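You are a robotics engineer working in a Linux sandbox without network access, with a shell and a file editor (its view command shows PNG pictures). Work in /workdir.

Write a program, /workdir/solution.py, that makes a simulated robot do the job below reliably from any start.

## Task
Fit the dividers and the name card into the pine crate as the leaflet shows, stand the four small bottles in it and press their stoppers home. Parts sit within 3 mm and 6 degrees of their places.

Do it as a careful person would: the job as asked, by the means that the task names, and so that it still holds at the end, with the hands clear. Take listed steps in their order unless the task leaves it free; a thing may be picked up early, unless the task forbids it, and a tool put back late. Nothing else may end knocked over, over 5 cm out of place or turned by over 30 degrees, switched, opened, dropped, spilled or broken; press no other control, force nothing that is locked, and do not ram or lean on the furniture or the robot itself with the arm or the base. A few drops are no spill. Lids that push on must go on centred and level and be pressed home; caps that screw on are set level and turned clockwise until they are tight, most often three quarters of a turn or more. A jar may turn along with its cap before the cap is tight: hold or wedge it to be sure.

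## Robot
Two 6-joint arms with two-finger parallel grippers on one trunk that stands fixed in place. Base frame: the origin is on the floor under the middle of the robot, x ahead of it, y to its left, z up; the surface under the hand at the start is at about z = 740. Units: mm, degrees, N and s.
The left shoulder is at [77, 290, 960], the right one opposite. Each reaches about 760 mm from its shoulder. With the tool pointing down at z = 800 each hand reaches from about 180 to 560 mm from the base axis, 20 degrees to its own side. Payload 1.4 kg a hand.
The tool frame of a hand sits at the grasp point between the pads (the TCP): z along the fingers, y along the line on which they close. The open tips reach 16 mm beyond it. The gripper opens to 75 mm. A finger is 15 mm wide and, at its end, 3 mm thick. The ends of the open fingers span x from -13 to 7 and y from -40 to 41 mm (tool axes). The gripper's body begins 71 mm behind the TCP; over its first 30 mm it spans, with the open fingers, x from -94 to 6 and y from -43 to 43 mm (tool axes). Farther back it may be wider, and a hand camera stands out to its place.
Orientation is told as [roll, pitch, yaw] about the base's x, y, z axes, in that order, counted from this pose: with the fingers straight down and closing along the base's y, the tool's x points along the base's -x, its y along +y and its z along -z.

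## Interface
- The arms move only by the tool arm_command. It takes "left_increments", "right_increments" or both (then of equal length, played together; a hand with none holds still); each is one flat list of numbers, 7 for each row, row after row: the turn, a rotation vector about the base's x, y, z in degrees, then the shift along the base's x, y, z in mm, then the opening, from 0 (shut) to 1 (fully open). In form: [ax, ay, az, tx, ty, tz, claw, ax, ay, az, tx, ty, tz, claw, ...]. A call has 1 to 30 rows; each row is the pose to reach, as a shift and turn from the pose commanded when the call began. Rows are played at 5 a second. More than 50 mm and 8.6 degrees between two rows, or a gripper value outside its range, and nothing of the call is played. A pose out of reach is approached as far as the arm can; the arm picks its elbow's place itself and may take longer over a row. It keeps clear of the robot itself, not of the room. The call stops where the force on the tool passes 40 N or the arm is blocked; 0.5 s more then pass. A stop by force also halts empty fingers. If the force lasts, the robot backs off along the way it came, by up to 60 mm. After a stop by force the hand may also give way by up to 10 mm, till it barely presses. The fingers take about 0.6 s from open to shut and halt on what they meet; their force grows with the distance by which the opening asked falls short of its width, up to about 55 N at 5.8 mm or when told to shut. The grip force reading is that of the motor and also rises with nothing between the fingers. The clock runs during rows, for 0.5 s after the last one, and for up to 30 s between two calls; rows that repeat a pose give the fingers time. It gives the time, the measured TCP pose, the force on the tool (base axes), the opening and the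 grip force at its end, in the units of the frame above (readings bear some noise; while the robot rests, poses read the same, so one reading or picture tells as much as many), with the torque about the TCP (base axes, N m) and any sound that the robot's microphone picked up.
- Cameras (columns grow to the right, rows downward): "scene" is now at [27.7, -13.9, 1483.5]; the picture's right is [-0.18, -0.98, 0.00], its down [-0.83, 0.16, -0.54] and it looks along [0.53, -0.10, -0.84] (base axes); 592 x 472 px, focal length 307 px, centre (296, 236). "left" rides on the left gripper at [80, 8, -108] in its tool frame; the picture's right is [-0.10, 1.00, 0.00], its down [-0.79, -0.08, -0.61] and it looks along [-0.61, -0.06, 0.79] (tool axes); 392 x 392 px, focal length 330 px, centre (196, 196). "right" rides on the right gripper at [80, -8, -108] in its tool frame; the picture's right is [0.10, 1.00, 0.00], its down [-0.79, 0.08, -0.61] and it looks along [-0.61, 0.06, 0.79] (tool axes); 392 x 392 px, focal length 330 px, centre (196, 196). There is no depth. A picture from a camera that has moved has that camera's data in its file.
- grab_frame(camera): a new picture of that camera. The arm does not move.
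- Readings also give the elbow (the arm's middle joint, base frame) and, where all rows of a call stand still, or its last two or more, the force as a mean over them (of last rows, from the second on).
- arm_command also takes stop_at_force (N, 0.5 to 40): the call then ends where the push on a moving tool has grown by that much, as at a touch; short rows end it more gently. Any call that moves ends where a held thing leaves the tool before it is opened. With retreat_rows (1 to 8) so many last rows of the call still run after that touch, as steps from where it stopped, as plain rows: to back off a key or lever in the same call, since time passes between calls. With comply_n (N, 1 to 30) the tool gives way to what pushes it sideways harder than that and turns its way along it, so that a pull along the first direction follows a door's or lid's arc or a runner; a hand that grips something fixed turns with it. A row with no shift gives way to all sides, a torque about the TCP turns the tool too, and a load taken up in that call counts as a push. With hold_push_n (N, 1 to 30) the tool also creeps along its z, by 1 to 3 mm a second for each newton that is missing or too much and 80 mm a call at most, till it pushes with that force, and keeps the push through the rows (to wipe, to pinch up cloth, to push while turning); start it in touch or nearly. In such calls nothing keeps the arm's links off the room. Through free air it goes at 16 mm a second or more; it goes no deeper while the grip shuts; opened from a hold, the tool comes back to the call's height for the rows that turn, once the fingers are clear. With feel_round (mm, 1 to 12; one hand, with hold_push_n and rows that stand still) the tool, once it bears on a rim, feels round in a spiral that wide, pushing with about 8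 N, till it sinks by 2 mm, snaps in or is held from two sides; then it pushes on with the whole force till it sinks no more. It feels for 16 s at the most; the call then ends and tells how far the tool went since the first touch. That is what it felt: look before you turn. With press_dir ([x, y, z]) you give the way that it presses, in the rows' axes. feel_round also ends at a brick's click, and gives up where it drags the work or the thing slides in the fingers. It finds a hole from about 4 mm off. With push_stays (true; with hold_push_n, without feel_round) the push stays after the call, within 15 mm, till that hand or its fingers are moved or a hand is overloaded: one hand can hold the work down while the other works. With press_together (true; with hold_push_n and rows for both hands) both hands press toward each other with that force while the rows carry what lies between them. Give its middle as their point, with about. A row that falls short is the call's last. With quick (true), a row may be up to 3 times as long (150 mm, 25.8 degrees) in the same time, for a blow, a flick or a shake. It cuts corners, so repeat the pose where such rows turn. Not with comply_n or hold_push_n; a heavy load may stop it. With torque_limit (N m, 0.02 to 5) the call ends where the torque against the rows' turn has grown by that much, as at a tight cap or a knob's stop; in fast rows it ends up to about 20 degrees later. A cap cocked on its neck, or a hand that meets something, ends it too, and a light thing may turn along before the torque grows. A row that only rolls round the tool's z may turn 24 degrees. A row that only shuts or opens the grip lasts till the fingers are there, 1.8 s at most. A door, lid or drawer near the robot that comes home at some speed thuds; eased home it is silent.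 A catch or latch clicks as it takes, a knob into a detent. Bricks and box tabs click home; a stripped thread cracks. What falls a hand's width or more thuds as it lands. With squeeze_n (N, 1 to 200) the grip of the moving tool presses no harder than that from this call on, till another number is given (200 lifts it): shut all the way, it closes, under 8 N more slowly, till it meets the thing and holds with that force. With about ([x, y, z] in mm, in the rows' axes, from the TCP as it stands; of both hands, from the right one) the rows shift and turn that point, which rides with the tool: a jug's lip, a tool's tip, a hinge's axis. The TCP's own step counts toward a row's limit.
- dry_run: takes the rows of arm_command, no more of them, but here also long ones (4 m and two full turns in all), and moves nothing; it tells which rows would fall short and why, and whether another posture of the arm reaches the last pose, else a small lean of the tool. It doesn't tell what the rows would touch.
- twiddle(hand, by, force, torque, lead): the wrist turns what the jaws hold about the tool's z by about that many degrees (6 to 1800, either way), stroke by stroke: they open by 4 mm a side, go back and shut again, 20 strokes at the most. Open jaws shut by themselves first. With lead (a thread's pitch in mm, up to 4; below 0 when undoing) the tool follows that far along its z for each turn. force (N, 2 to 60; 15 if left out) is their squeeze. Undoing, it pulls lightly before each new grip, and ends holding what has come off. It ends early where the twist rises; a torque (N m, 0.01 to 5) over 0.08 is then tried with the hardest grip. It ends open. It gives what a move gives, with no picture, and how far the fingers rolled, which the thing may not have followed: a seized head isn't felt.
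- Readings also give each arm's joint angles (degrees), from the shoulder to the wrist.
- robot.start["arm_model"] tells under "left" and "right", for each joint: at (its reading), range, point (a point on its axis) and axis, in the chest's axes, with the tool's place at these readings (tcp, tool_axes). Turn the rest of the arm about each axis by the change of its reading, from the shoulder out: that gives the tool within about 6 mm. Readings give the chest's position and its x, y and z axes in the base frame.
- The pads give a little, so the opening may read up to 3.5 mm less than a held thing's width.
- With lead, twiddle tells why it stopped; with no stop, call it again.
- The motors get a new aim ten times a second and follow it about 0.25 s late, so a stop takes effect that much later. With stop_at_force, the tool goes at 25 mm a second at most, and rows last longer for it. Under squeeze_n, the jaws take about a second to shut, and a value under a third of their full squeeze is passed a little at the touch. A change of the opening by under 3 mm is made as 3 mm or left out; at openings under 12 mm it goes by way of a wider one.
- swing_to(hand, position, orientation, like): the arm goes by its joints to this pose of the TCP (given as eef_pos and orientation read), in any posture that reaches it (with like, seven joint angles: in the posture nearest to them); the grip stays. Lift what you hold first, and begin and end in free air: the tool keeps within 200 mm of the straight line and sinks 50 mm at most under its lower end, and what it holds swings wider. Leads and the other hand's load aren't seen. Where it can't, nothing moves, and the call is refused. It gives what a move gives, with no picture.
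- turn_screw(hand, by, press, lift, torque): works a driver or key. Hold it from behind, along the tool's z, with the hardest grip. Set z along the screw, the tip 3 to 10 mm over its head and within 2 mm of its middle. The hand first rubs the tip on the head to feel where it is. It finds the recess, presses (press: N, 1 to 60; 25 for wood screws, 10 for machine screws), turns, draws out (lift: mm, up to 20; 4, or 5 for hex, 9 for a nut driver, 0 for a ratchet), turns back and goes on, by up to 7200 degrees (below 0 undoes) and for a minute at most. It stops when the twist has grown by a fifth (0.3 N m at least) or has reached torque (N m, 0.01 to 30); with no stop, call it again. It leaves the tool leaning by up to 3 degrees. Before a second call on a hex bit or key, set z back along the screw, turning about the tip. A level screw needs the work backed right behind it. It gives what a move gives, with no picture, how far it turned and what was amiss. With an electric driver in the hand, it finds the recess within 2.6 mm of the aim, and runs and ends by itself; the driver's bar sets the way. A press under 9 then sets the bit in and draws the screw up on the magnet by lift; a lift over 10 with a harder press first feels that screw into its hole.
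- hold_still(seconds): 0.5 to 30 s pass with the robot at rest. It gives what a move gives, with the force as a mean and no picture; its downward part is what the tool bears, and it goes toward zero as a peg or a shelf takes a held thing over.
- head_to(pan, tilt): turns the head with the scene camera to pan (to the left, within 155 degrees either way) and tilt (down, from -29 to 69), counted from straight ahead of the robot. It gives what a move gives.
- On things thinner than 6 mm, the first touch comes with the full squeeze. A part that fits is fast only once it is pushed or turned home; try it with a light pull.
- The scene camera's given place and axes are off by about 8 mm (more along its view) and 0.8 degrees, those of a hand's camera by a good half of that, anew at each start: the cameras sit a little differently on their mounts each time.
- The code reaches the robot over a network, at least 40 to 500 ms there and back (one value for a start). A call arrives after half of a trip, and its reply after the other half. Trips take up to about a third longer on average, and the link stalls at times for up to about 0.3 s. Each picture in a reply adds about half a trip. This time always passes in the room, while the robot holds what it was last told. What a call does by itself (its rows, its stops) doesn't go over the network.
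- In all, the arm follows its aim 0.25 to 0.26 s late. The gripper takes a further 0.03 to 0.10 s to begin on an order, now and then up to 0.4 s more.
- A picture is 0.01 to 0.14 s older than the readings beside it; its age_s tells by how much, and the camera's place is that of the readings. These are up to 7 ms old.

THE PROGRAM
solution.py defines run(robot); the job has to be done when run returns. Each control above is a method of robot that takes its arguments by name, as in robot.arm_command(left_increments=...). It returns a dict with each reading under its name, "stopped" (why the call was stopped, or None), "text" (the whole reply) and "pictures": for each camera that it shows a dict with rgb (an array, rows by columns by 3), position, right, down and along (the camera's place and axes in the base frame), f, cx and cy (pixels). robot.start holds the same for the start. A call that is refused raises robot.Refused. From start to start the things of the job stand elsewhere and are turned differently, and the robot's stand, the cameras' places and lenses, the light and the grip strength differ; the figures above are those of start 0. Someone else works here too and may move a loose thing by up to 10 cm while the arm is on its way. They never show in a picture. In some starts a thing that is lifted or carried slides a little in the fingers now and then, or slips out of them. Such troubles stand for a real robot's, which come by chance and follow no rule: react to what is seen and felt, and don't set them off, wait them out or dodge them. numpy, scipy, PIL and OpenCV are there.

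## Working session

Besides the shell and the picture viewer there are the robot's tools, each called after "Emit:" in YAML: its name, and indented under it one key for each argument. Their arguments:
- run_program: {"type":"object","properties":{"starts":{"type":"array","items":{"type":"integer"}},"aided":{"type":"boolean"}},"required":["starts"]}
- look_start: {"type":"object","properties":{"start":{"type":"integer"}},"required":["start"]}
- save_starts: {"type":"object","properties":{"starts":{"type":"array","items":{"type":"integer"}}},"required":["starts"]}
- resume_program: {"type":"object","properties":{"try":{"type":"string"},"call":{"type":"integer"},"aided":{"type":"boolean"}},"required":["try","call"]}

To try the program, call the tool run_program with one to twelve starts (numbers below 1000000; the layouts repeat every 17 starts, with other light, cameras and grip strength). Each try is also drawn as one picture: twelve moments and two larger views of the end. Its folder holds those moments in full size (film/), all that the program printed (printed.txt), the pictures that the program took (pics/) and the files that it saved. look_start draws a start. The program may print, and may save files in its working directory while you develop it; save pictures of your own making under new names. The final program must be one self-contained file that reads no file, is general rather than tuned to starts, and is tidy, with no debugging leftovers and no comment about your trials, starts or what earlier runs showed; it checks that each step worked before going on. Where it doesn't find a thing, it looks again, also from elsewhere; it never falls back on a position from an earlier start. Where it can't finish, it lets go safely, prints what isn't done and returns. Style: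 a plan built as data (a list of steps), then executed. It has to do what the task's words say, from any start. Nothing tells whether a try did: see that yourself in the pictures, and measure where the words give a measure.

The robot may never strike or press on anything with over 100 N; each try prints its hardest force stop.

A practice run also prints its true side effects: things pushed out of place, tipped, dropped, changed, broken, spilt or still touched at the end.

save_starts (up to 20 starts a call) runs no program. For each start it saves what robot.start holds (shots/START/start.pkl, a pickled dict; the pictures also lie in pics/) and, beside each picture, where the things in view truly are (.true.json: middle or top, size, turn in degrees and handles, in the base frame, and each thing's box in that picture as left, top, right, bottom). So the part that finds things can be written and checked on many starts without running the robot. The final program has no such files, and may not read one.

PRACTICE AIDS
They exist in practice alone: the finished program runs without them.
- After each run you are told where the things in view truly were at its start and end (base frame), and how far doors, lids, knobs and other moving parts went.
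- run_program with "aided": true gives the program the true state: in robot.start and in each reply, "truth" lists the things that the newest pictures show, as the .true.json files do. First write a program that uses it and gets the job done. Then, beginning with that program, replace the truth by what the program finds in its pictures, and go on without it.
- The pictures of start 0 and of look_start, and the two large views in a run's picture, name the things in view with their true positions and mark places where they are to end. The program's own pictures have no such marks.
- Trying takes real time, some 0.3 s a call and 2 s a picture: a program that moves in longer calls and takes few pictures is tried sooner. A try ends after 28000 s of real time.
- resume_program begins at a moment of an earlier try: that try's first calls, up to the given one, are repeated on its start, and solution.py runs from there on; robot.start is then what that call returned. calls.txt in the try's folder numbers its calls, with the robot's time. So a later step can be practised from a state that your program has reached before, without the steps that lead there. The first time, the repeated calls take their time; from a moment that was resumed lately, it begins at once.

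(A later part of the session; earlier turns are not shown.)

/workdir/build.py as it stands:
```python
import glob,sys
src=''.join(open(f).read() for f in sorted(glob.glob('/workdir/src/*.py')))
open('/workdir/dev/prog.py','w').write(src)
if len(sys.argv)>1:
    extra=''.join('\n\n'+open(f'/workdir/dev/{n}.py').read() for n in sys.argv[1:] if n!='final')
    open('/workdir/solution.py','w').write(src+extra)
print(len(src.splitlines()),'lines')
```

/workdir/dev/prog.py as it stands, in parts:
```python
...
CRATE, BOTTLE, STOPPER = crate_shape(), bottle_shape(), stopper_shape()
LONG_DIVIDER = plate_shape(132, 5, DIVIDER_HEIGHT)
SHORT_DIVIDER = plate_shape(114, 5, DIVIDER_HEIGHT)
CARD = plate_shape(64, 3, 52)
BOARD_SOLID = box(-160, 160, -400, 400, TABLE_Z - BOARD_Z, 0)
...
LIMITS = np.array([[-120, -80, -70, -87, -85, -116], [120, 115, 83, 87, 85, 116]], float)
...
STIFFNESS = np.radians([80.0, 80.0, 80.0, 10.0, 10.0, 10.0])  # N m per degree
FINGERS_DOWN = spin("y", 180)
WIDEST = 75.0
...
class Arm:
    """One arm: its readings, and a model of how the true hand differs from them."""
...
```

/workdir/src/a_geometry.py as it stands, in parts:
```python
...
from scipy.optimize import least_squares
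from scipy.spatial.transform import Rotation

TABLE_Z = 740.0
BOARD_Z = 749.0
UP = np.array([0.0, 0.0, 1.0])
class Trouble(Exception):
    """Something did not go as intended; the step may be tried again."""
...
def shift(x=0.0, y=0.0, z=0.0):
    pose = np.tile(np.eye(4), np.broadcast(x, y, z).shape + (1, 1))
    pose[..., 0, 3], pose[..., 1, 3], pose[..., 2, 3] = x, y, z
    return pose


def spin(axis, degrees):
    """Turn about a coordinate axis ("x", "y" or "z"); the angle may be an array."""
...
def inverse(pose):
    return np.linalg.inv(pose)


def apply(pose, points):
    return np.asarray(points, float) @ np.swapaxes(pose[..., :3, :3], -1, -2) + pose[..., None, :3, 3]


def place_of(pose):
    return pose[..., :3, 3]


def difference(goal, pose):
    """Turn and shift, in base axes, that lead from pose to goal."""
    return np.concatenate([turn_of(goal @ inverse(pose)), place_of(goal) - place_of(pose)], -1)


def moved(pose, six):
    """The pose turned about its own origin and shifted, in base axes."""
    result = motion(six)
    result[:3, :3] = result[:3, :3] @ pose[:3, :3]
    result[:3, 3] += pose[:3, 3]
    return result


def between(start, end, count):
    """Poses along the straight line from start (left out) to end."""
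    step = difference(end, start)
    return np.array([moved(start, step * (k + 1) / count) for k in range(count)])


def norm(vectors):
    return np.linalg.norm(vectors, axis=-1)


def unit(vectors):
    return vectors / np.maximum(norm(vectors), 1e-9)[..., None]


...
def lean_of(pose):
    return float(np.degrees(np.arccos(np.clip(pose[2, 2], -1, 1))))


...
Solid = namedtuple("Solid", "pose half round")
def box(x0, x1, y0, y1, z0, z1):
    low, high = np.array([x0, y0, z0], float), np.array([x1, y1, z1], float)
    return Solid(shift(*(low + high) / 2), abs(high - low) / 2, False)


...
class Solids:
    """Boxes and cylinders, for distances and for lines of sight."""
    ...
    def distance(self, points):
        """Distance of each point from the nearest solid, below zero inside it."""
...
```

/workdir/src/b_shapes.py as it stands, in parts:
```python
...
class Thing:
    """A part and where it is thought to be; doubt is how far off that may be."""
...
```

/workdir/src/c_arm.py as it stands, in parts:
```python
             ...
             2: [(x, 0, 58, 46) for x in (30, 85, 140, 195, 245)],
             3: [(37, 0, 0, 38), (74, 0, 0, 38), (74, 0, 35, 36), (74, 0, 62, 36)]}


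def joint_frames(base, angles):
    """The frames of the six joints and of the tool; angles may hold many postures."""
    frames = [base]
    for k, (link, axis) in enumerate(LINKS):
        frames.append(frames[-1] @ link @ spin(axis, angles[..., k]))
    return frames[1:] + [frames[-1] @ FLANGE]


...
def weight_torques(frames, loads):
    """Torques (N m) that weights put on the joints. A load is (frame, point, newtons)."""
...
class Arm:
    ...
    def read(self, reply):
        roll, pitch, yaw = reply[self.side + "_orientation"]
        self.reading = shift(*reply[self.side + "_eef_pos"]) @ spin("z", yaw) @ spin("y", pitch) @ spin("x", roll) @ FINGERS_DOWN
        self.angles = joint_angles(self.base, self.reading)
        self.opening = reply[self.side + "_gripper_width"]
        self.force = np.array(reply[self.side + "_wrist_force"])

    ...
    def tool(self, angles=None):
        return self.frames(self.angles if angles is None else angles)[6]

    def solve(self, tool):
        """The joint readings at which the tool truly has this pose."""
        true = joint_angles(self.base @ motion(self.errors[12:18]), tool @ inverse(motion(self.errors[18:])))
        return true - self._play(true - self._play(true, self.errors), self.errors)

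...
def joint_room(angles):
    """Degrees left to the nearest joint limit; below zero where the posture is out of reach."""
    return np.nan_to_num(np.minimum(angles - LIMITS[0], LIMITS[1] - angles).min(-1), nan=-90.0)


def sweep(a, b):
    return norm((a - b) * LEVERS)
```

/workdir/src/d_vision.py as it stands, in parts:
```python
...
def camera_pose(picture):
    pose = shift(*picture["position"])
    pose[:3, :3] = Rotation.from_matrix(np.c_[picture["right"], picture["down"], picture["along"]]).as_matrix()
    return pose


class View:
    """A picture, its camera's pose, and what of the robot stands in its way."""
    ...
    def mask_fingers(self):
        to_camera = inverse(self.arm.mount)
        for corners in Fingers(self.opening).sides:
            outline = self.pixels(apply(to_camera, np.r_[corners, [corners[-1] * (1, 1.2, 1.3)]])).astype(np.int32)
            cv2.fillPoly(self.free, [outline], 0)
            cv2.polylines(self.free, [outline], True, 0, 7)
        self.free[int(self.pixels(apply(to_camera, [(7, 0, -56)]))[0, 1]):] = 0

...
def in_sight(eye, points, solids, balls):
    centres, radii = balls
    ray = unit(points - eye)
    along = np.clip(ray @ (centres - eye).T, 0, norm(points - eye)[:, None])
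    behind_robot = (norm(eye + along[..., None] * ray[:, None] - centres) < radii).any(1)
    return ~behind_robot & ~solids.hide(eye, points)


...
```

```bash
cd /workdir/src; cat > e_room.py <<'E'


# -------------------------------------------------------------------- room and routing

RACKS = [("long divider", LONG_DIVIDER, (-20, 230)), ("short divider", SHORT_DIVIDER, (70, 230)), ("name card", CARD, (-100, 230))]
STOPPER_BLOCK = box(-112, -12, -392, -292, 0, 16)
TRUNK = box(-250, 125, -215, 215, 300, 1600)


class Room:
    """What stands where, and how the arms get round it."""

    def __init__(self, arms):
        self.arms = arms
        self.board = shift(480, 80, BOARD_Z)
        self.things = []
        self.random = np.random.default_rng(0)

    def other(self, arm):
        return next(a for a in self.arms if a is not arm)

    def fixtures(self):
        """The table, the board with its racks and block, the leaflet behind it, and the trunk."""
        on_board = [BOARD_SOLID, STOPPER_BLOCK, box(215, 600, -300, 170, -20, 270), box(330, 600, -1500, 1500, -20, 1000),
                    box(-215, 600, -1500, 1500, -200, TABLE_Z - BOARD_Z)]
        for _, shape, (x, y) in RACKS:
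            half = shape.solids[0].half + 4
            on_board.append(box(x - half[0], x + half[0], y - half[1], y + half[1], 0, 14))
        return [Solid(self.board @ s.pose, s.half, s.round) for s in on_board] + [TRUNK]

    def solids(self, without=(), grown=False):
        """The solids of all things that stand on their own."""
        held = [arm.held for arm in self.arms]
        return [s for thing in self.things if thing not in without and thing not in held
                for s in thing.solids(grown=thing.doubt * grown)]

    def ground(self, point):
        """Height of the surface under a point."""
        x, y, _ = apply(inverse(self.board), [point])[0]
        return BOARD_Z if abs(x) < BOARD_SOLID.half[0] and abs(y) < BOARD_SOLID.half[1] else TABLE_Z

    def clearance(self, arm, angles, opening=None, without=(), load=None, alone=False):
        """For each posture, how far the arm and its load (shape, pose in the tool frame) keep from everything."""
        angles = np.atleast_2d(angles)
        result = np.full(len(angles), -100.0)
        possible = np.flatnonzero(joint_room(angles) >= 0)
        solids = Solids(self.fixtures() + self.solids(without, grown=True))
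        other = self.other(arm)
        other_centres, other_radii = other.balls(other.angles, other.opening)
        for chunk in np.array_split(possible, len(possible) // 64 + 1) if len(possible) else []:
            centres, radii = arm.balls(angles[chunk], arm.opening if opening is None else opening)
            if load:
                shape, grip = load
                centres = np.concatenate([centres, apply(arm.tool(angles[chunk]) @ grip, shape.balls[:, :3])], 1)
                radii = np.r_[radii, shape.balls[:, 3]]
            gaps = (solids.distance(centres) - radii).min(1)
            own = norm(centres[:, 12:, None] - centres[:, None, :7]) - radii[12:, None] - radii[:7]
            gaps = np.minimum(gaps, own.min((1, 2)) + 10)
            if not alone:
                big = other_radii > 10
                apart = norm(centres[:, :, None] - other_centres[big]) - radii[:, None] - other_radii[big]
                gaps = np.minimum(gaps, apart.min((1, 2)) - 30)
            result[chunk] = gaps
        return result

    def route(self, arm, goal, without=(), start=None, alone=False):
        """Postures that lead the arm, with what it holds, to the goal; None if there is no way."""
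        start = arm.angles if start is None else start
        load = arm.held and (arm.held.shape, arm.grip)
        ends = np.clip(np.array([start, goal]), *LIMITS)
        end_gaps = self.clearance(arm, ends, None, without, load, alone)
        upright = bool(load) and arm.held.shape is BOTTLE
        leans = [lean_of(tool @ arm.grip) for tool in arm.tool(ends)] if upright else [180]

        def allowed(angles, margin):
            needed = np.minimum(margin, (end_gaps - 1 + 0.15 * sweep(angles[:, None], ends)).min(1))
            good = self.clearance(arm, angles, None, without, load, alone) >= needed
            if upright:
                good &= (arm.tool(angles) @ arm.grip)[:, 2, 2] >= np.cos(np.radians(max(leans) + 12)) - (max(leans) > 80)
            return good

        for margin, count in ((45, 120), (25, 300), (12, 600), (6, 900)):
            stops = self._stops(arm, ends, count, upright)
            nodes = np.r_[ends, stops[allowed(stops, margin + arm.doubt)]]
            path = shortest_path(nodes, lambda angles: allowed(angles, margin + arm.doubt).all())
            if path is not None:
                return path
        return None

    def _stops(self, arm, ends, count, upright):
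        """Random postures through which a route may lead."""
        random, tools = self.random, arm.tool(ends)
        share = random.uniform(-0.2, 1.2, count).clip(0, 1)
        middle = ends[0] + share[:, None] * (ends[1] - ends[0])
        nearest = tools[(share > 0.5).astype(int)]
        places = place_of(arm.tool(middle)) + (random.normal(0, 1, (count, 3)) + 0.8 * UP) * random.uniform(10, 130, (count, 1))
        poses = spin("z", middle[:, 0] - ends[(share > 0.5).astype(int), 0] + random.normal(0, 20, count)) @ nearest
        poses = poses @ spin("y", random.normal(0, 4 if upright else 20, count))
        poses[:, :3, 3] = places
        backs = [tool @ shift(z=-d) for tool in tools for d in (30, 70, 120)]
        ups = [shift(z=d) @ tool for tool in tools for d in (30, 70, 120, 200)]
        stops = arm.solve(np.r_[poses, backs, ups])
        if not upright:
            stops = np.r_[stops, middle[::3] + random.normal(0, 16, middle[::3].shape)]
        return stops[joint_room(stops) > 1]

    def viewpoints(self, arm, target, distances, without=(), count=1500, alone=False):
        """Free postures from which the arm's camera has a clear view of the target's points."""
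        random, middle = self.random, target.mean(0)
        bearing = np.degrees(np.arctan2(*(middle - place_of(arm.base))[1::-1]))
        tools = (spin("z", bearing + random.uniform(-100, 100, count)) @ spin("y", random.uniform(-40, 30, count))
                 @ spin("x", random.normal(0, 12, count)) @ FINGERS_DOWN)
        ray = unit(np.c_[random.uniform(-0.1, 0.1, count), random.uniform(-0.3, -0.1, count), np.ones(count)])
        aimed = apply(arm.mount, ray * random.uniform(*distances, (count, 1)))
        tools[:, :3, 3] = middle - np.einsum("nij,nj->ni", tools[:, :3, :3], aimed)
        angles = arm.solve(tools)
        angles = angles[joint_room(angles) > 4][:300]
        angles = angles[self.clearance(arm, angles, WIDEST, alone=alone) > 22 + arm.doubt]
        other = self.other(arm)
        balls = (np.zeros((0, 3)), np.zeros(0)) if alone else other.balls(other.angles, other.opening)
        solids = Solids(self.solids(without))
        eyes = place_of(arm.tool(angles) @ arm.mount)
        return angles, np.array([in_sight(eye, target, solids, balls).mean() for eye in eyes])


def along_path(a, b, pitch):
    count = int(sweep(a, b) / pitch) + 1
    return a + (b - a) * (np.arange(1, count + 1) / count)[:, None]


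def shortest_path(nodes, allowed):
    """The shortest way from node 0 to node 1; legs are checked only when a way would use them."""
    lengths = sweep(nodes[:, None], nodes) + 60
    checked = np.zeros(lengths.shape, bool)
    for _ in range(150):
        previous = dijkstra(lengths, indices=0, return_predecessors=True)[1]
        if previous[1] < 0:
            return None
        way = [1]
        while way[0] != 0:
            way.insert(0, previous[way[0]])
        for a, b in zip(way, way[1:]):
            if not checked[a, b]:
                checked[a, b] = checked[b, a] = True
                samples = along_path(nodes[a], nodes[b], 14)
                if not (allowed(samples[2::5] if len(samples) > 5 else samples) and allowed(samples)):
                    lengths[a, b] = lengths[b, a] = 0
                    break
        else:
            return nodes[way]
    return None
E
sed -i 's/^from scipy.spatial.transform import Rotation/from scipy.sparse.csgraph import dijkstra\nfrom scipy.spatial.transform import Rotation/' a_geometry.py
cat > f_rig.py <<'E'


# ---------------------------------------------------------------------- moving, looking

SHAKE = np.array([1, -1, 1, 1, 1, 1.0])  # joint pattern of the dither that frees the joints from their friction
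FADING = np.array([1.1, -0.95, 0.8, -0.65, 0.55, -0.45, 0.35, -0.25, 0.15, 0, 0])
PARKED = np.array([55.0, 0, -10, 80, 0, 0])
BOTTLE_WEIGHT, BOTTLE_BALANCE = 2.5, (0, 0, 75)


class Rig:
    """The robot's motions and pictures."""

    def __init__(self, robot):
        self.robot = robot
        self.arms = [Arm(side, robot.start) for side in ("left", "right")]
        self.room = Room(self.arms)
        self.head_error = np.eye(4)

    def _read(self, reply):
        for arm in self.arms:
            arm.read(reply)
        return reply

    def play(self, arm, angles, claw=None, **options):
        """Command the arm through these postures, one a row; gives why it was stopped, if it was."""
        arm.claw = arm.claw if claw is None else claw
        poses = joint_frames(arm.base, np.atleast_2d(angles))[6]
        rows, last = [], arm.aim
        for pose in poses:
            step = difference(pose, last)
            rows += list(between(last, pose, int(max(norm(step[:3]) / 8, norm(step[3:]) / 45)) + 1))
            last = pose
        for first in range(0, len(rows), 30):
            chunk = np.array(rows[first:first + 30])
            increments = np.c_[difference(chunk, arm.aim), np.full(len(chunk), arm.claw)]
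            reply = self._read(self.robot.arm_command(**{arm.side + "_increments": increments.ravel().tolist()}, **options))
            if reply["stopped"]:
                arm.aim = arm.reading
                return reply["stopped"]
            arm.aim = chunk[-1]
        return None

    def lead(self, arm, angles, bearing=1.0):
        """The command at which the arm comes to rest at these angles, given the weight it bears."""
        if arm.held and arm.held.shape is BOTTLE:
            load = [(6, apply(arm.grip, [BOTTLE_BALANCE])[0], BOTTLE_WEIGHT)]
            angles = angles - np.asarray(bearing)[..., None] * weight_torques(joint_frames(arm.base, angles), load) / STIFFNESS
        return angles + arm.trim

    def follow(self, arm, path, pitch=34.0):
        rows = []
        for a, b in zip(path, path[1:]):
            rows += [*along_path(a, b, pitch), b]
        stopped = self.play(arm, self.lead(arm, np.array(rows + [path[-1]])))
        if stopped:
            raise Trouble(f"the {arm.side} arm was stopped on its way: {stopped}")

    def travel(self, arm, goal, without=()):
        path = self.room.route(arm, goal, without)
        if path is None:
            raise Trouble(f"no free way for the {arm.side} arm")
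        self.follow(arm, path)

    def park(self, arm):
        goal = PARKED * (arm.sign, 1, 1, 1, 1, 1)
        if sweep(arm.angles, goal) > 40:
            self.travel(arm, goal)

    def settle(self, arm, goal, within=0.8, strength=1.0, tries=4):
        """Bring the joints to the goal with a fading dither, and trim away what is left."""
        for _ in range(tries):
            fading = FADING[abs(FADING) <= 1.1 * strength]
            self.play(arm, self.lead(arm, goal + np.outer(fading, SHAKE)))
            off = difference(arm.tool(goal), arm.tool())
            if norm(off[3:]) < within and norm(off[:3]) < 0.4 * within:
                return
            arm.trim = np.clip(arm.trim + 0.8 * (goal - arm.angles), -3, 3)

    def view(self, arm):
        """A new picture from a hand's camera."""
        picture = self.robot.grab_frame(camera=arm.side)["pictures"][arm.side]
        other = self.room.other(arm)
        view = View(picture, arm.tool() @ arm.mount, other.balls(other.angles, other.opening), arm)
        view.mask_fingers()
        return view

    def overview(self):
        """A new picture from the head's camera."""
        picture = self.robot.grab_frame(camera="scene")["pictures"]["scene"]
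        centres, radii = map(np.concatenate, zip(*(arm.balls(arm.angles, arm.opening) for arm in self.arms)))
        return View(picture, camera_pose(picture) @ self.head_error, (centres, radii + 10))
E
cat > /workdir/dev/harness.py <<'E'
# ---- development harness
import pickle as _pickle, time as _time, traceback as _tb
np.set_printoptions(precision=2,suppress=True,linewidth=200)
class Tap:
    def __init__(s,robot):
        s.robot=robot;s.start=robot.start;s.Refused=robot.Refused;s.log=[('start',{},robot.start)];s.truth=robot.start.get('truth');s.t=0
    def __getattr__(s,name):
        def call(**k):
            o=getattr(s.robot,name)(**k);s.log.append((name,k,o))
            if o.get('truth'): s.truth=o['truth']
            s.t=o.get('time_s',s.t)
            if o.get('stopped'): say('STOPPED',o['stopped'])
            return o
        return call
TAP=None
def say(*a):
    with open('say.txt','a') as f: print(f'[{len(TAP.log)-1} {TAP.t:.0f}s]' if TAP else '',*a,file=f)
def harness(body):
    def run(robot):
        global TAP
        TAP=Tap(robot);t=_time.time()
        try: body(TAP)
        except Exception: print(_tb.format_exc()[-900:]);say(_tb.format_exc())
        finally: _pickle.dump(TAP.log,open('log.pkl','wb'))
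        print('calls',len(TAP.log),'sim',TAP.t,'real %.0f cpu %.0f'%(_time.time()-t,_time.process_time()))
    return run
def truth_things(room,truth):
    B=None
    for t in truth:
        if t['name']=='long divider': B=np.array(t['centre'][:2])+[20,-230]
    for t in truth:
        if t['name']=='green work board': B=np.array(t['centre'][:2])
    room.board=shift(*B,749);room.things=[Thing('crate',CRATE,room.board.copy())]
    for n,s,xy in RACKS: room.things.append(Thing(n,s,room.board@shift(*xy)))
    for t in truth:
        c=t.get('centre')
        if 'wine bottle' in t['name']:
            room.things.append(Thing('bottle',BOTTLE,shift(*c)@spin('x',90*(t['tilt']>45))@shift(z=-95),3))
        if 'stopper' in t['name']: room.things.append(Thing('stopper',STOPPER,shift(*c)@spin('x',t['tilt'])@shift(z=-15.5),3))
E
cat > /workdir/dev/x_data.py <<'E'
def body(robot):
    rig=Rig(robot);room=rig.room;L,R=rig.arms
    for a in rig.arms:
        up=np.r_[a.angles[0],PARKED[1:]];rig.follow(a,[a.angles,up,PARKED*(a.sign,1,1,1,1,1)]);rig.view(a)
    rig._read(robot.head_to(pan=-2,tilt=58))
    rig.overview();truth_things(room,robot.truth);crate=room.things[0]
    pts=apply(crate.pose,[(x,y,70) for x in (-60,0,60) for y in (-70,0,70)])
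    for a in rig.arms:
        done=[]
        for k in range(4):
            t=_time.time()
            Q,vis=room.viewpoints(a,pts,(230,340),[crate]);Q=Q[vis>=min(.85,vis.max())]
            q=Q[np.argmax(norm(Q[:,None]-np.array(done)).clip(0,70).min(1)-.02*sweep(Q,a.angles))] if done else Q[np.argmin(sweep(Q,a.angles))]
            done.append(q);t1=_time.time();path=room.route(a,q);say('view',len(Q),q,None if path is None else len(path),'%.1f %.1f'%(t1-t,_time.time()-t1))
            if path is None: continue
            rig.follow(a,path);rig.view(a)
        a.doubt=12
        mine=[t for t in room.things[4:] if (t.pose[1,3]>0)==(a is L)]
        if a is L: mine+=room.things[1:2]
        mine.sort(key=lambda t:(-lean_of(t.pose)//20,room.random.random()))
        for t in mine[:3]:
            p=apply(t.pose,[(0,0,z) for z in ((100,140,185) if t.shape is BOTTLE else (15,30))])
            Q,vis=room.viewpoints(a,p,(190,280),[t])
            if not len(Q): say('no view',t.name);continue
            Q=Q[vis>=vis.max()];q=Q[np.argmin(sweep(Q,a.angles))];path=room.route(a,q)
            if path is None: say('no path');continue
            rig.follow(a,path);rig.view(a)
        rig.park(a)
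    rig.overview()
run=harness(body)
E
cat > /workdir/dev/mock0.py <<'E'
# kinematic mock without pictures, to catch plain errors
import sys,pickle,json,glob;sys.path.insert(0,'/workdir')
import solution as S
from solution import *
class Mock:
    Refused=RuntimeError
    def __init__(s,i):
        s.start=pickle.load(open(f'/workdir/shots/{i}/start.pkl','rb'));s.state=dict(s.start)
        T={}
        for f in glob.glob(f'/workdir/shots/{i}/pics/*.true.json'):
            d=json.load(open(f));d=d if isinstance(d,list) else d.get('things',d)
            for t in d: T[t['name'],tuple(t['centre'])]=t
        s.truth=list(T.values());s.pose={h:Arm(h,s.start).reading for h in ('left','right')}
    def arm_command(s,**k):
        for h in s.pose:
            if h+'_increments' in k:
                r=np.reshape(k[h+'_increments'],(-1,7));assert len(r)<=30
                s.pose[h]=P=moved(s.pose[h],r[-1,:6]);s.state['time_s']+=.5+.2*len(r)
                s.state[h+'_eef_pos']=P[:3,3];s.state[h+'_orientation']=Rotation.from_matrix((P@inverse(FINGERS_DOWN))[:3,:3]).as_euler('xyz',degrees=True)
        return dict(s.state)
    def head_to(s,**k): return dict(s.state)
    def grab_frame(s,camera): return dict(pictures=s.start['pictures'],truth=s.truth)
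if __name__=='__main__':
    import os;os.makedirs('/tmp/m',exist_ok=True);os.chdir('/tmp/m')
    for i in map(int,sys.argv[1:]):
        open('say.txt','w');S.run(Mock(i));print(open('say.txt').read())
E
cd /workdir; python3 build.py harness x_data; python3 dev/mock0.py 0 14 11
```

```text
827 lines
Traceback (most recent call last):
  File "/workdir/solution.py", line 851, in run
    try: body(TAP)
         ~~~~^^^^^
  File "/workdir/solution.py", line 882, in body
    Q,vis=room.viewpoints(a,pts,(230,340),[crate]);Q=Q[vis>=min(.85,vis.max())]
                                                                    ~~~~~~~^^
ValueError: zero-size array to reduction operation maximum which has no identity

calls 7 sim 10.200000000000001 real 0 cpu 1
[6 10s] Traceback (most recent call last):
  File "/workdir/solution.py", line 851, in run
    try: body(TAP)
         ~~~~^^^^^
  File "/workdir/solution.py", line 882, in body
    Q,vis=room.viewpoints(a,pts,(230,340),[crate]);Q=Q[vis>=min(.85,vis.max())]
                                                                    ~~~~~~~^^
    return umr_maximum(a, axis, None, out, keepdims, initial, where)
ValueError: zero-size array to reduction operation maximum which has no identity


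Traceback (most recent call last):
  File "/workdir/solution.py", line 851, in run
    try: body(TAP)
         ~~~~^^^^^
  File "/workdir/solution.py", line 882, in body
    Q,vis=room.viewpoints(a,pts,(230,340),[crate]);Q=Q[vis>=min(.85,vis.max())]
                                                                    ~~~~~~~^^
ValueError: zero-size array to reduction operation maximum which has no identity

calls 8 sim 12.5 real 0 cpu 1
[7 12s] Traceback (most recent call last):
  File "/workdir/solution.py", line 851, in run
    try: body(TAP)
         ~~~~^^^^^
  File "/workdir/solution.py", line 882, in body
    Q,vis=room.viewpoints(a,pts,(230,340),[crate]);Q=Q[vis>=min(.85,vis.max())]
                                                                    ~~~~~~~^^
    return umr_maximum(a, axis, None, out, keepdims, initial, where)
ValueError: zero-size array to reduction operation maximum which has no identity


Traceback (most recent call last):
  File "/workdir/solution.py", line 851, in run
    try: body(TAP)
         ~~~~^^^^^
  File "/workdir/solution.py", line 882, in body
    Q,vis=room.viewpoints(a,pts,(230,340),[crate]);Q=Q[vis>=min(.85,vis.max())]
                                                                    ~~~~~~~^^
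ValueError: zero-size array to reduction operation maximum which has no identity

calls 12 sim 22.5 real 2 cpu 3
[7 15s] view 4 [ 21.36  10.22  16.55  67.5  -38.09  81.24] 4 0.2 0.4
[9 21s] view 4 [ 16.29  17.41  26.52  44.59 -43.79  43.32] 2 0.2 0.7
[11 22s] Traceback (most recent call last):
  File "/workdir/solution.py", line 851, in run
    try: body(TAP)
         ~~~~^^^^^
  File "/workdir/solution.py", line 882, in body
    Q,vis=room.viewpoints(a,pts,(230,340),[crate]);Q=Q[vis>=min(.85,vis.max())]
                                                                    ~~~~~~~^^
    return umr_maximum(a, axis, None, out, keepdims, initial, where)
ValueError: zero-size array to reduction operation maximum which has no identity
```

```bash
cd /workdir; python3 - <<'E'
import re
p='src/e_room.py';s=open(p).read()
s=s.replace("""            gaps = (solids.distance(centres) - radii).min(1)
            own = norm(centres[:, 12:, None] - centres[:, None, :7]) - radii[12:, None] - radii[:7]
            gaps = np.minimum(gaps, own.min((1, 2)) + 10)
""","""            gaps = (solids.distance(centres[:, FOREARM:]) - radii[FOREARM:]).min(1)
            own = norm(centres[:, HAND:, None] - centres[:, None, :FOREARM + 4]) - radii[HAND:, None] - radii[:FOREARM + 4]
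            gaps[own.min((1, 2)) < 8] = -50
""").replace("TRUNK = box(-250, 125, -215, 215, 300, 1600)","TRUNK = box(-250, 120, -150, 150, 300, 1600)")
open(p,'w').write(s)
p='src/c_arm.py';s=open(p).read()
s=s.replace("""(74, 0, 62, 36)]}
""","""(74, 0, 62, 36)]}
FOREARM, HAND = 3, 12  # where their balls begin in the list of an arm's balls
""")
open(p,'w').write(s)
E
python3 build.py harness x_data; python3 dev/mock0.py 0 14 11 2>&1 | grep -v "^ "
```

```text
828 lines
calls 36 sim 76.3 real 7 cpu 5
[6 10s] view 126 [ -3.18  27.39  -6.4   65.68 -38.43  69.23] 2 0.4 0.2
[8 15s] view 145 [-15.47  25.35  -1.1   46.43 -25.81   0.81] 2 0.4 0.1
[10 19s] view 133 [-22.53  18.36  -3.74  60.47 -19.77 -74.41] 3 0.2 0.1
[12 23s] view 132 [-34.33  34.9  -37.36  79.02   8.24  40.99] 3 0.2 0.2
[19 40s] view 57 [ 14.63  32.1  -11.41  59.16  37.84 -51.96] 3 0.4 0.4
[21 45s] view 53 [ 36.89  43.49 -36.92  67.8    0.37  46.54] 4 0.4 0.4
[23 50s] view 51 [  33.58   51.07  -49.62   76.72    5.43 -103.28] 3 0.3 0.1
[25 56s] view 53 [ 30.    44.2  -48.48  81.53   9.71 -40.19] 3 0.3 0.1

calls 37 sim 79.10000000000001 real 5 cpu 10
[7 12s] view 248 [-10.8   23.22   0.49  37.58 -34.95  86.98] 2 0.2 0.1
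[10 22s] view 243 [-24.43  17.5    3.84  36.22 -12.52  22.42] 2 0.2 0.1
[12 25s] view 245 [-30.36  24.33   1.03  37.65  -2.5  -89.52] 3 0.2 0.1
[14 30s] view 237 [-44.45  41.17 -19.14  41.43  28.06 -28.  ] 3 0.2 0.1
[19 44s] view 245 [  6.27  38.31 -20.09  66.61  36.38 -69.92] 3 0.2 0.3
[21 49s] view 232 [ 22.49  34.3  -17.8   53.49  11.74  -3.83] 3 0.2 0.2
[23 53s] view 232 [ 35.08  36.72 -12.78  41.12  -8.09  63.43] 2 0.2 0.1
[25 56s] view 229 [ 42.75  36.99 -13.32  42.2  -15.88 -73.21] 3 0.2 0.3

Traceback (most recent call last):
ValueError: zero-size array to reduction operation maximum which has no identity

calls 31 sim 64.6 real 3 cpu 13
[7 15s] view 230 [ 21.36  10.22  16.55  67.5  -38.09  81.24] 2 0.2 0.1
[9 20s] view 235 [  0.93   2.86  10.97  67.06 -16.59  16.85] 2 0.2 0.1
[11 23s] view 227 [-10.78  11.44   6.09  65.    -7.14 -51.24] 2 0.2 0.1
[13 26s] view 237 [-28.1   15.4    4.39  63.69  11.05  80.95] 3 0.2 0.1
[23 46s] view 1 [ 42.88  58.06 -64.58  80.41  23.72  86.88] 3 0.1 0.1
[26 54s] view 1 [ 44.59  38.73 -33.13  60.46  12.48  16.8 ] 3 0.1 0.3
[28 59s] view 1 [ 49.25  50.98 -58.52  78.33   5.15 -93.09] 3 0.1 0.2
[30 65s] Traceback (most recent call last):
ValueError: zero-size array to reduction operation maximum which has no identity
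```

```bash
cd /workdir; python3 - <<'E'
p='dev/x_data.py';s=open(p).read()
s=s.replace("Q,vis=room.viewpoints(a,pts,(230,340),[crate]);Q=Q[vis>=min(.85,vis.max())]","""Q,vis=room.viewpoints(a,pts,(230,340),[crate])
            if (vis>.7).sum()<10: Q,vis=room.viewpoints(a,pts,(320,450),[crate],4000)
            if not len(Q): continue
            Q=Q[vis>=min(.75,vis.max()-.1)]""")
open(p,'w').write(s)
p='src/e_room.py';s=open(p).read()
s=s.replace("random.uniform(-40, 30, count)","random.uniform(-50, 30, count)")
open(p,'w').write(s)
E
python3 build.py harness x_data; python3 dev/mock0.py 1 2 3 4 5 6 8 10 11 13 15 16 2>&1 | grep -v "^ " | grep -v "s. view"
```

```text
828 lines
calls 39 sim 79.50000000000001 real 5 cpu 5

calls 38 sim 79.70000000000002 real 9 cpu 14

calls 40 sim 80.19999999999999 real 5 cpu 19

calls 40 sim 79.19999999999997 real 7 cpu 25

calls 39 sim 81.4 real 6 cpu 30

calls 40 sim 93.20000000000002 real 7 cpu 36

calls 37 sim 87.4 real 6 cpu 42

calls 37 sim 77.8 real 8 cpu 49

calls 41 sim 91.3 real 6 cpu 55

calls 39 sim 94.00000000000001 real 6 cpu 60

calls 39 sim 77.9 real 5 cpu 65

calls 39 sim 86.80000000000003 real 5 cpu 71
```

Emit:
run_program:
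  starts: [17,18,19,20,21,22,23,24,25]
  aided: true

```text
start 17: the program ran to its end; ended at 92 s after 38 calls; force stops 0; side effects: none; picture: runs/007_start17/film.png
truly, at the start (base frame, mm): long divider middle [465.0, 270.0, 786.0], turned -90.0 degrees; short divider middle [555.0, 270.0, 786.0], turned -90.0 degrees; name card middle [385.0, 270.0, 775.0], turned -90.0 degrees; small rhubarb wine bottle middle [353.0, -196.0, 844.0], turned 67.0 degrees; small rhubarb wine bottle middle [329.0, -327.0, 844.0], turned -106.0 degrees; small rhubarb wine bottle middle [617.0, -68.0, 844.0], turned -83.0 degrees; small rhubarb wine bottle middle [363.0, 12.0, 844.0], turned -163.0 degrees; cork stopper middle [454.0, -141.0, 764.0], turned -155.0 degrees; cork stopper middle [570.0, -337.0, 764.0], turned -75.0 degrees; cork stopper middle [488.0, -329.0, 764.0], turned -140.0 degrees; cork stopper middle [580.0, -263.0, 764.0], turned 100.0 degrees; pine bottle crate middle [480.0, 40.0, 784.0], turned -90.0 degrees; green work board middle [485.0, 40.0, 752.0], turned -90.0 degrees
truly, at the end (base frame, mm): long divider middle [465.0, 270.0, 786.0], turned -90.0 degrees; short divider middle [555.0, 270.0, 786.0], turned -90.0 degrees; name card middle [385.0, 270.0, 775.0], turned -90.0 degrees; small rhubarb wine bottle middle [353.0, -196.0, 844.0], turned 67.0 degrees; small rhubarb wine bottle middle [329.0, -327.0, 844.0], turned -106.0 degrees; small rhubarb wine bottle middle [617.0, -68.0, 844.0], turned -83.0 degrees; small rhubarb wine bottle middle [363.0, 12.0, 844.0], turned -163.0 degrees; cork stopper middle [454.0, -141.0, 764.0], turned -155.0 degrees; cork stopper middle [570.0, -337.0, 764.0],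 turned -75.0 degrees; cork stopper middle [488.0, -329.0, 764.0], turned -140.0 degrees; cork stopper middle [580.0, -263.0, 764.0], turned 100.0 degrees
calls 39 sim 91.8 real 76 cpu 5

start 18: the program ran to its end; ended at 92 s after 38 calls; force stops 0; side effects: none; picture: runs/007_start18/film.png
truly, at the start (base frame, mm): long divider middle [515.0, 270.0, 786.0], turned -90.0 degrees; short divider middle [605.0, 270.0, 786.0], turned -90.0 degrees; name card middle [435.0, 270.0, 775.0], turned -90.0 degrees; small rhubarb wine bottle middle [609.0, -189.0, 844.0], turned 137.0 degrees; small rhubarb wine bottle middle [407.0, 69.0, 844.0], turned 144.0 degrees; small rhubarb wine bottle middle [590.0, -269.0, 844.0], turned 85.0 degrees; small rhubarb wine bottle middle [646.0, 8.0, 844.0], turned 74.0 degrees; cork stopper middle [403.0, -395.0, 755.0], turned 65.0 degrees; cork stopper middle [421.0, -330.0, 764.0], turned -16.0 degrees; cork stopper middle [386.0, -158.0, 764.0], turned 135.0 degrees; cork stopper middle [496.0, -97.0, 764.0], turned -138.0 degrees
truly, at the end (base frame, mm): long divider middle [515.0, 270.0, 786.0], turned -90.0 degrees; short divider middle [605.0, 270.0, 786.0], turned -90.0 degrees; name card middle [435.0, 270.0, 775.0], turned -90.0 degrees; small rhubarb wine bottle middle [609.0, -189.0, 844.0], turned 137.0 degrees; small rhubarb wine bottle middle [407.0, 69.0, 844.0], turned 144.0 degrees; small rhubarb wine bottle middle [590.0, -269.0, 844.0], turned 85.0 degrees; small rhubarb wine bottle middle [646.0, 8.0, 844.0], turned 74.0 degrees; cork stopper middle [403.0, -395.0, 755.0], turned 65.0 degrees; cork stopper middle [421.0, -330.0, 764.0], turned -16.0 degrees; cork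 stopper middle [386.0, -158.0, 764.0], turned 135.0 degrees; cork stopper middle [496.0, -97.0, 764.0], turned -138.0 degrees
calls 39 sim 91.7 real 81 cpu 5

start 19: the program ran to its end; ended at 88 s after 38 calls; force stops 0; side effects: none; picture: runs/007_start19/film.png
truly, at the start (base frame, mm): long divider middle [515.0, 370.0, 786.0], turned -90.0 degrees; short divider middle [605.0, 370.0, 786.0], turned -90.0 degrees; name card middle [435.0, 370.0, 775.0], turned -90.0 degrees; small rhubarb wine bottle middle [508.0, -92.0, 844.0], turned 90.0 degrees; small rhubarb wine bottle middle [391.0, -381.0, 765.0], turned 178.0 degrees; small rhubarb wine bottle middle [579.0, -184.0, 844.0], turned -111.0 degrees; small rhubarb wine bottle middle [600.0, -100.0, 844.0], turned -77.0 degrees; cork stopper middle [662.0, 16.0, 764.0], turned -36.0 degrees; cork stopper middle [482.0, -294.0, 755.0], turned -111.0 degrees; cork stopper middle [591.0, -24.0, 764.0], turned -87.0 degrees; cork stopper middle [533.0, -301.0, 755.0], turned -102.0 degrees; pine bottle crate middle [530.0, 140.0, 784.0], turned -90.0 degrees; green work board middle [535.0, 140.0, 752.0], turned -90.0 degrees
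truly, at the end (base frame, mm): long divider middle [515.0, 370.0, 786.0], turned -90.0 degrees; short divider middle [605.0, 370.0, 786.0], turned -90.0 degrees; name card middle [435.0, 370.0, 775.0], turned -90.0 degrees; small rhubarb wine bottle middle [508.0, -92.0, 844.0], turned 90.0 degrees; small rhubarb wine bottle middle [391.0, -381.0, 765.0], turned 178.0 degrees; small rhubarb wine bottle middle [579.0, -184.0, 844.0], turned -111.0 degrees; small rhubarb wine bottle middle [600.0, -100.0, 844.0], turned -77.0 degrees; cork stopper middle [662.0, 16.0, 764.0], turned -36.0 degrees; cork stopper middle [482.0, -294.0, 755.0], turned -111.0 degrees; cork stopper middle [591.0, -24.0, 764.0], turned -87.0 degrees; cork stopper middle [533.0, -301.0, 755.0], turned -102.0 degrees
calls 39 sim 87.6 real 79 cpu 7

start 20: the program ran to its end; ended at 94 s after 38 calls; force stops 0; side effects: none; picture: runs/007_start20/film.png
truly, at the start (base frame, mm): long divider middle [415.0, 370.0, 786.0], turned -90.0 degrees; short divider middle [505.0, 370.0, 786.0], turned -90.0 degrees; name card middle [335.0, 370.0, 775.0], turned -90.0 degrees; small rhubarb wine bottle middle [342.0, -130.0, 844.0], turned -165.0 degrees; small rhubarb wine bottle middle [509.0, -178.0, 844.0], turned -161.0 degrees; small rhubarb wine bottle middle [305.0, -255.0, 844.0], turned -112.0 degrees; small rhubarb wine bottle middle [519.0, 2.0, 844.0], turned 130.0 degrees; cork stopper middle [319.0, 95.0, 764.0], turned -6.0 degrees; cork stopper middle [466.0, -278.0, 755.0], turned 41.0 degrees; cork stopper middle [373.0, 7.0, 764.0], turned -83.0 degrees; cork stopper middle [294.0, 44.0, 764.0], turned 109.0 degrees; pine bottle crate middle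 [430.0, 140.0, 784.0], turned -90.0 degrees; green work board middle [435.0, 140.0, 752.0], turned -90.0 degrees
truly, at the end (base frame, mm): long divider middle [415.0, 370.0, 786.0], turned -90.0 degrees; short divider middle [505.0, 370.0, 786.0], turned -90.0 degrees; name card middle [335.0, 370.0, 775.0], turned -90.0 degrees; small rhubarb wine bottle middle [342.0, -130.0, 844.0], turned -165.0 degrees; small rhubarb wine bottle middle [509.0, -178.0, 844.0], turned -161.0 degrees; small rhubarb wine bottle middle [305.0, -255.0, 844.0], turned -112.0 degrees; small rhubarb wine bottle middle [519.0, 2.0, 844.0], turned 130.0 degrees; cork stopper middle [319.0, 95.0, 764.0], turned -6.0 degrees; cork stopper middle [466.0, -278.0, 755.0], turned 41.0 degrees; cork stopper middle [373.0, 7.0, 764.0], turned -83.0 degrees; cork stopper middle [294.0, 44.0, 764.0], turned 109.0 degrees
calls 39 sim 93.8 real 85 cpu 7

start 21: the program ran to its end; ended at 96 s after 39 calls; force stops 0; side effects: none; picture: runs/007_start21/film.png
truly, at the start (base frame, mm): long divider middle [465.0, 370.0, 786.0], turned -90.0 degrees; short divider middle [555.0, 370.0, 786.0], turned -90.0 degrees; name card middle [385.0, 370.0, 775.0], turned -90.0 degrees; small rhubarb wine bottle middle [349.0, 81.0, 844.0], turned -81.0 degrees; small rhubarb wine bottle middle [370.0, -299.0, 835.0], turned 65.0 degrees; small rhubarb wine bottle middle [619.0, 65.0, 844.0], turned 79.0 degrees; small rhubarb wine bottle middle [515.0, -142.0, 844.0], turned -67.0 degrees; cork stopper middle [310.0, 7.0, 753.0], turned 144.0 degrees; cork stopper middle [592.0, -13.0, 764.0], turned -101.0 degrees; cork stopper middle [591.0, -177.0, 764.0], turned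 -28.0 degrees; cork stopper middle [334.0, -132.0, 764.0], turned 63.0 degrees; pine bottle crate middle [480.0, 140.0, 784.0], turned -90.0 degrees; green work board middle [485.0, 140.0, 752.0], turned -90.0 degrees
truly, at the end (base frame, mm): long divider middle [465.0, 370.0, 786.0], turned -90.0 degrees; short divider middle [555.0, 370.0, 786.0], turned -90.0 degrees; name card middle [385.0, 370.0, 775.0], turned -90.0 degrees; small rhubarb wine bottle middle [349.0, 81.0, 844.0], turned -81.0 degrees; small rhubarb wine bottle middle [370.0, -299.0, 835.0], turned 65.0 degrees; small rhubarb wine bottle middle [619.0, 65.0, 844.0], turned 79.0 degrees; small rhubarb wine bottle middle [515.0, -142.0, 844.0], turned -67.0 degrees; cork stopper middle [310.0, 7.0, 753.0], turned 144.0 degrees; cork stopper middle [592.0, -13.0, 764.0], turned -101.0 degrees; cork stopper middle [334.0, -132.0, 764.0], turned 63.0 degrees
calls 40 sim 95.8 real 88 cpu 7

start 22: the program ran to its end; ended at 96 s after 38 calls; force stops 0; side effects: none; picture: runs/007_start22/film.png
truly, at the start (base frame, mm): long divider middle [415.0, 320.0, 786.0], turned -90.0 degrees; short divider middle [505.0, 320.0, 786.0], turned -90.0 degrees; name card middle [335.0, 320.0, 775.0], turned -90.0 degrees; small rhubarb wine bottle middle [298.0, -294.0, 844.0], turned -5.0 degrees; small rhubarb wine bottle middle [498.0, -345.0, 835.0], turned -175.0 degrees; small rhubarb wine bottle middle [562.0, 98.0, 844.0], turned 95.0 degrees; small rhubarb wine bottle middle [397.0, -79.0, 844.0], turned 17.0 degrees; cork stopper middle [436.0, -142.0, 764.0], turned 176.0 degrees; cork stopper middle [286.0, -184.0, 764.0], turned 87.0 degrees; cork stopper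 middle [300.0, -47.0, 764.0], turned 94.0 degrees; cork stopper middle [552.0, -227.0, 764.0], turned -49.0 degrees; pine bottle crate middle [430.0, 90.0, 784.0], turned -90.0 degrees; green work board middle [435.0, 90.0, 752.0], turned -90.0 degrees
truly, at the end (base frame, mm): long divider middle [415.0, 320.0, 786.0], turned -90.0 degrees; short divider middle [505.0, 320.0, 786.0], turned -90.0 degrees; name card middle [335.0, 320.0, 775.0], turned -90.0 degrees; small rhubarb wine bottle middle [298.0, -294.0, 844.0], turned -5.0 degrees; small rhubarb wine bottle middle [498.0, -345.0, 835.0], turned -175.0 degrees; small rhubarb wine bottle middle [562.0, 98.0, 844.0], turned 95.0 degrees; small rhubarb wine bottle middle [397.0, -79.0, 844.0], turned 17.0 degrees; cork stopper middle [436.0, -142.0, 764.0], turned 176.0 degrees; cork stopper middle [286.0, -184.0, 764.0], turned 87.0 degrees; cork stopper middle [300.0, -47.0, 764.0], turned 94.0 degrees; cork stopper middle [552.0, -227.0, 764.0], turned -49.0 degrees
calls 39 sim 96.2 real 81 cpu 5

start 23: the program ran to its end; ended at 108 s after 39 calls; force stops 0; side effects: none; picture: runs/007_start23/film.png
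truly, at the start (base frame, mm): long divider middle [465.0, 420.0, 786.0], turned -90.0 degrees; short divider middle [555.0, 420.0, 786.0], turned -90.0 degrees; name card middle [385.0, 420.0, 775.0], turned -90.0 degrees; small rhubarb wine bottle middle [349.0, 179.0, 844.0], turned -143.0 degrees; small rhubarb wine bottle middle [347.0, -341.0, 765.0], turned 2.0 degrees; small rhubarb wine bottle middle [618.0, 172.0, 844.0], turned 16.0 degrees; small rhubarb wine bottle middle [580.0, -114.0, 844.0], turned 49.0 degrees; cork stopper middle [348.0, -21.0, 764.0], turned 171.0 degrees; cork stopper middle [366.0, -98.0, 764.0], turned 25.0 degrees; cork stopper middle [522.0, -278.0, 755.0], turned -136.0 degrees; cork stopper middle [336.0, 76.0, 764.0], turned 119.0 degrees; pine bottle crate middle [480.0, 190.0, 784.0], turned -90.0 degrees; green work board middle [485.0, 190.0, 752.0], turned -90.0 degrees
truly, at the end (base frame, mm): long divider middle [465.0, 420.0, 786.0], turned -90.0 degrees; short divider middle [555.0, 420.0, 786.0], turned -90.0 degrees; name card middle [385.0, 420.0, 775.0], turned -90.0 degrees; small rhubarb wine bottle middle [349.0, 179.0, 844.0], turned -143.0 degrees; small rhubarb wine bottle middle [347.0, -341.0, 765.0], turned 2.0 degrees; small rhubarb wine bottle middle [618.0, 172.0, 844.0], turned 16.0 degrees; small rhubarb wine bottle middle [580.0, -114.0, 844.0], turned 49.0 degrees; cork stopper middle [348.0, -21.0, 764.0], turned 171.0 degrees; cork stopper middle [366.0, -98.0, 764.0], turned 25.0 degrees; cork stopper middle [522.0, -278.0, 755.0], turned -136.0 degrees; cork stopper middle [336.0, 76.0, 764.0], turned 119.0 degrees
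calls 40 sim 107.1 real 97 cpu 7

start 24: the program ran to its end; ended at 91 s after 36 calls; force stops 0; side effects: none; picture: runs/007_start24/film.png
truly, at the start (base frame, mm): long divider middle [465.0, 320.0, 786.0], turned -90.0 degrees; short divider middle [555.0, 320.0, 786.0], turned -90.0 degrees; name card middle [385.0, 320.0, 775.0], turned -90.0 degrees; small rhubarb wine bottle middle [531.0, -180.0, 844.0], turned -86.0 degrees; small rhubarb wine bottle middle [507.0, -298.0, 844.0], turned 49.0 degrees; small rhubarb wine bottle middle [342.0, -9.0, 844.0], turned 157.0 degrees; small rhubarb wine bottle middle [352.0, -258.0, 844.0], turned -30.0 degrees; cork stopper middle [575.0, -75.0, 764.0], turned 104.0 degrees; cork stopper middle [339.0, -137.0, 764.0], turned -103.0 degrees; cork stopper middle [436.0, -305.0, 764.0], turned 81.0 degrees; cork stopper middle [353.0, -80.0, 764.0], turned 45.0 degrees; pine bottle crate middle [480.0, 90.0, 784.0], turned -90.0 degrees; green work board middle [485.0, 90.0, 752.0], turned -90.0 degrees
truly, at the end (base frame, mm): long divider middle [465.0, 320.0, 786.0], turned -90.0 degrees; short divider middle [555.0, 320.0, 786.0], turned -90.0 degrees; name card middle [385.0, 320.0, 775.0], turned -90.0 degrees; small rhubarb wine bottle middle [531.0, -180.0, 844.0], turned -86.0 degrees; small rhubarb wine bottle middle [507.0, -298.0, 844.0], turned 49.0 degrees; small rhubarb wine bottle middle [342.0, -9.0, 844.0], turned 157.0 degrees; small rhubarb wine bottle middle [352.0, -258.0, 844.0], turned -30.0 degrees; cork stopper middle [575.0, -75.0, 764.0], turned 104.0 degrees; cork stopper middle [339.0, -137.0, 764.0], turned -103.0 degrees; cork stopper middle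 [436.0, -305.0, 764.0], turned 81.0 degrees; cork stopper middle [353.0, -80.0, 764.0], turned 45.0 degrees
calls 37 sim 91.0 real 80 cpu 6

start 25: the program ran to its end; ended at 107 s after 37 calls; force stops 0; side effects: none; picture: runs/007_start25/film.png
truly, at the start (base frame, mm): long divider middle [515.0, 370.0, 786.0], turned -90.0 degrees; short divider middle [605.0, 370.0, 786.0], turned -90.0 degrees; name card middle [435.0, 370.0, 775.0], turned -90.0 degrees; small rhubarb wine bottle middle [654.0, -51.0, 844.0], turned 171.0 degrees; small rhubarb wine bottle middle [589.0, -202.0, 844.0], turned -30.0 degrees; small rhubarb wine bottle middle [390.0, 157.0, 844.0], turned 42.0 degrees; small rhubarb wine bottle middle [384.0, -208.0, 844.0], turned 101.0 degrees; cork stopper middle [423.0, -100.0, 764.0], turned -61.0 degrees; cork stopper middle [403.0, -34.0, 764.0], turned -11.0 degrees; cork stopper middle [604.0, -135.0, 764.0], turned 113.0 degrees; cork stopper middle [522.0, -302.0, 755.0], turned -3.0 degrees; pine bottle crate middle [530.0, 140.0, 784.0], turned -90.0 degrees; green work board middle [535.0, 140.0, 752.0], turned -90.0 degrees
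truly, at the end (base frame, mm): long divider middle [515.0, 370.0, 786.0], turned -90.0 degrees; short divider middle [605.0, 370.0, 786.0], turned -90.0 degrees; name card middle [435.0, 370.0, 775.0], turned -90.0 degrees; small rhubarb wine bottle middle [654.0, -51.0, 844.0], turned 171.0 degrees; small rhubarb wine bottle middle [589.0, -202.0, 844.0], turned -30.0 degrees; small rhubarb wine bottle middle [390.0, 157.0, 844.0], turned 42.0 degrees; small rhubarb wine bottle middle [384.0, -208.0, 844.0], turned 101.0 degrees; cork stopper middle [423.0, -100.0, 764.0], turned -61.0 degrees; cork stopper middle [403.0, -34.0, 764.0], turned -11.0 degrees; cork stopper middle [604.0, -135.0, 764.0], turned 113.0 degrees; cork stopper middle [522.0, -302.0, 755.0], turned -3.0 degrees
calls 38 sim 106.7 real 92 cpu 8
```

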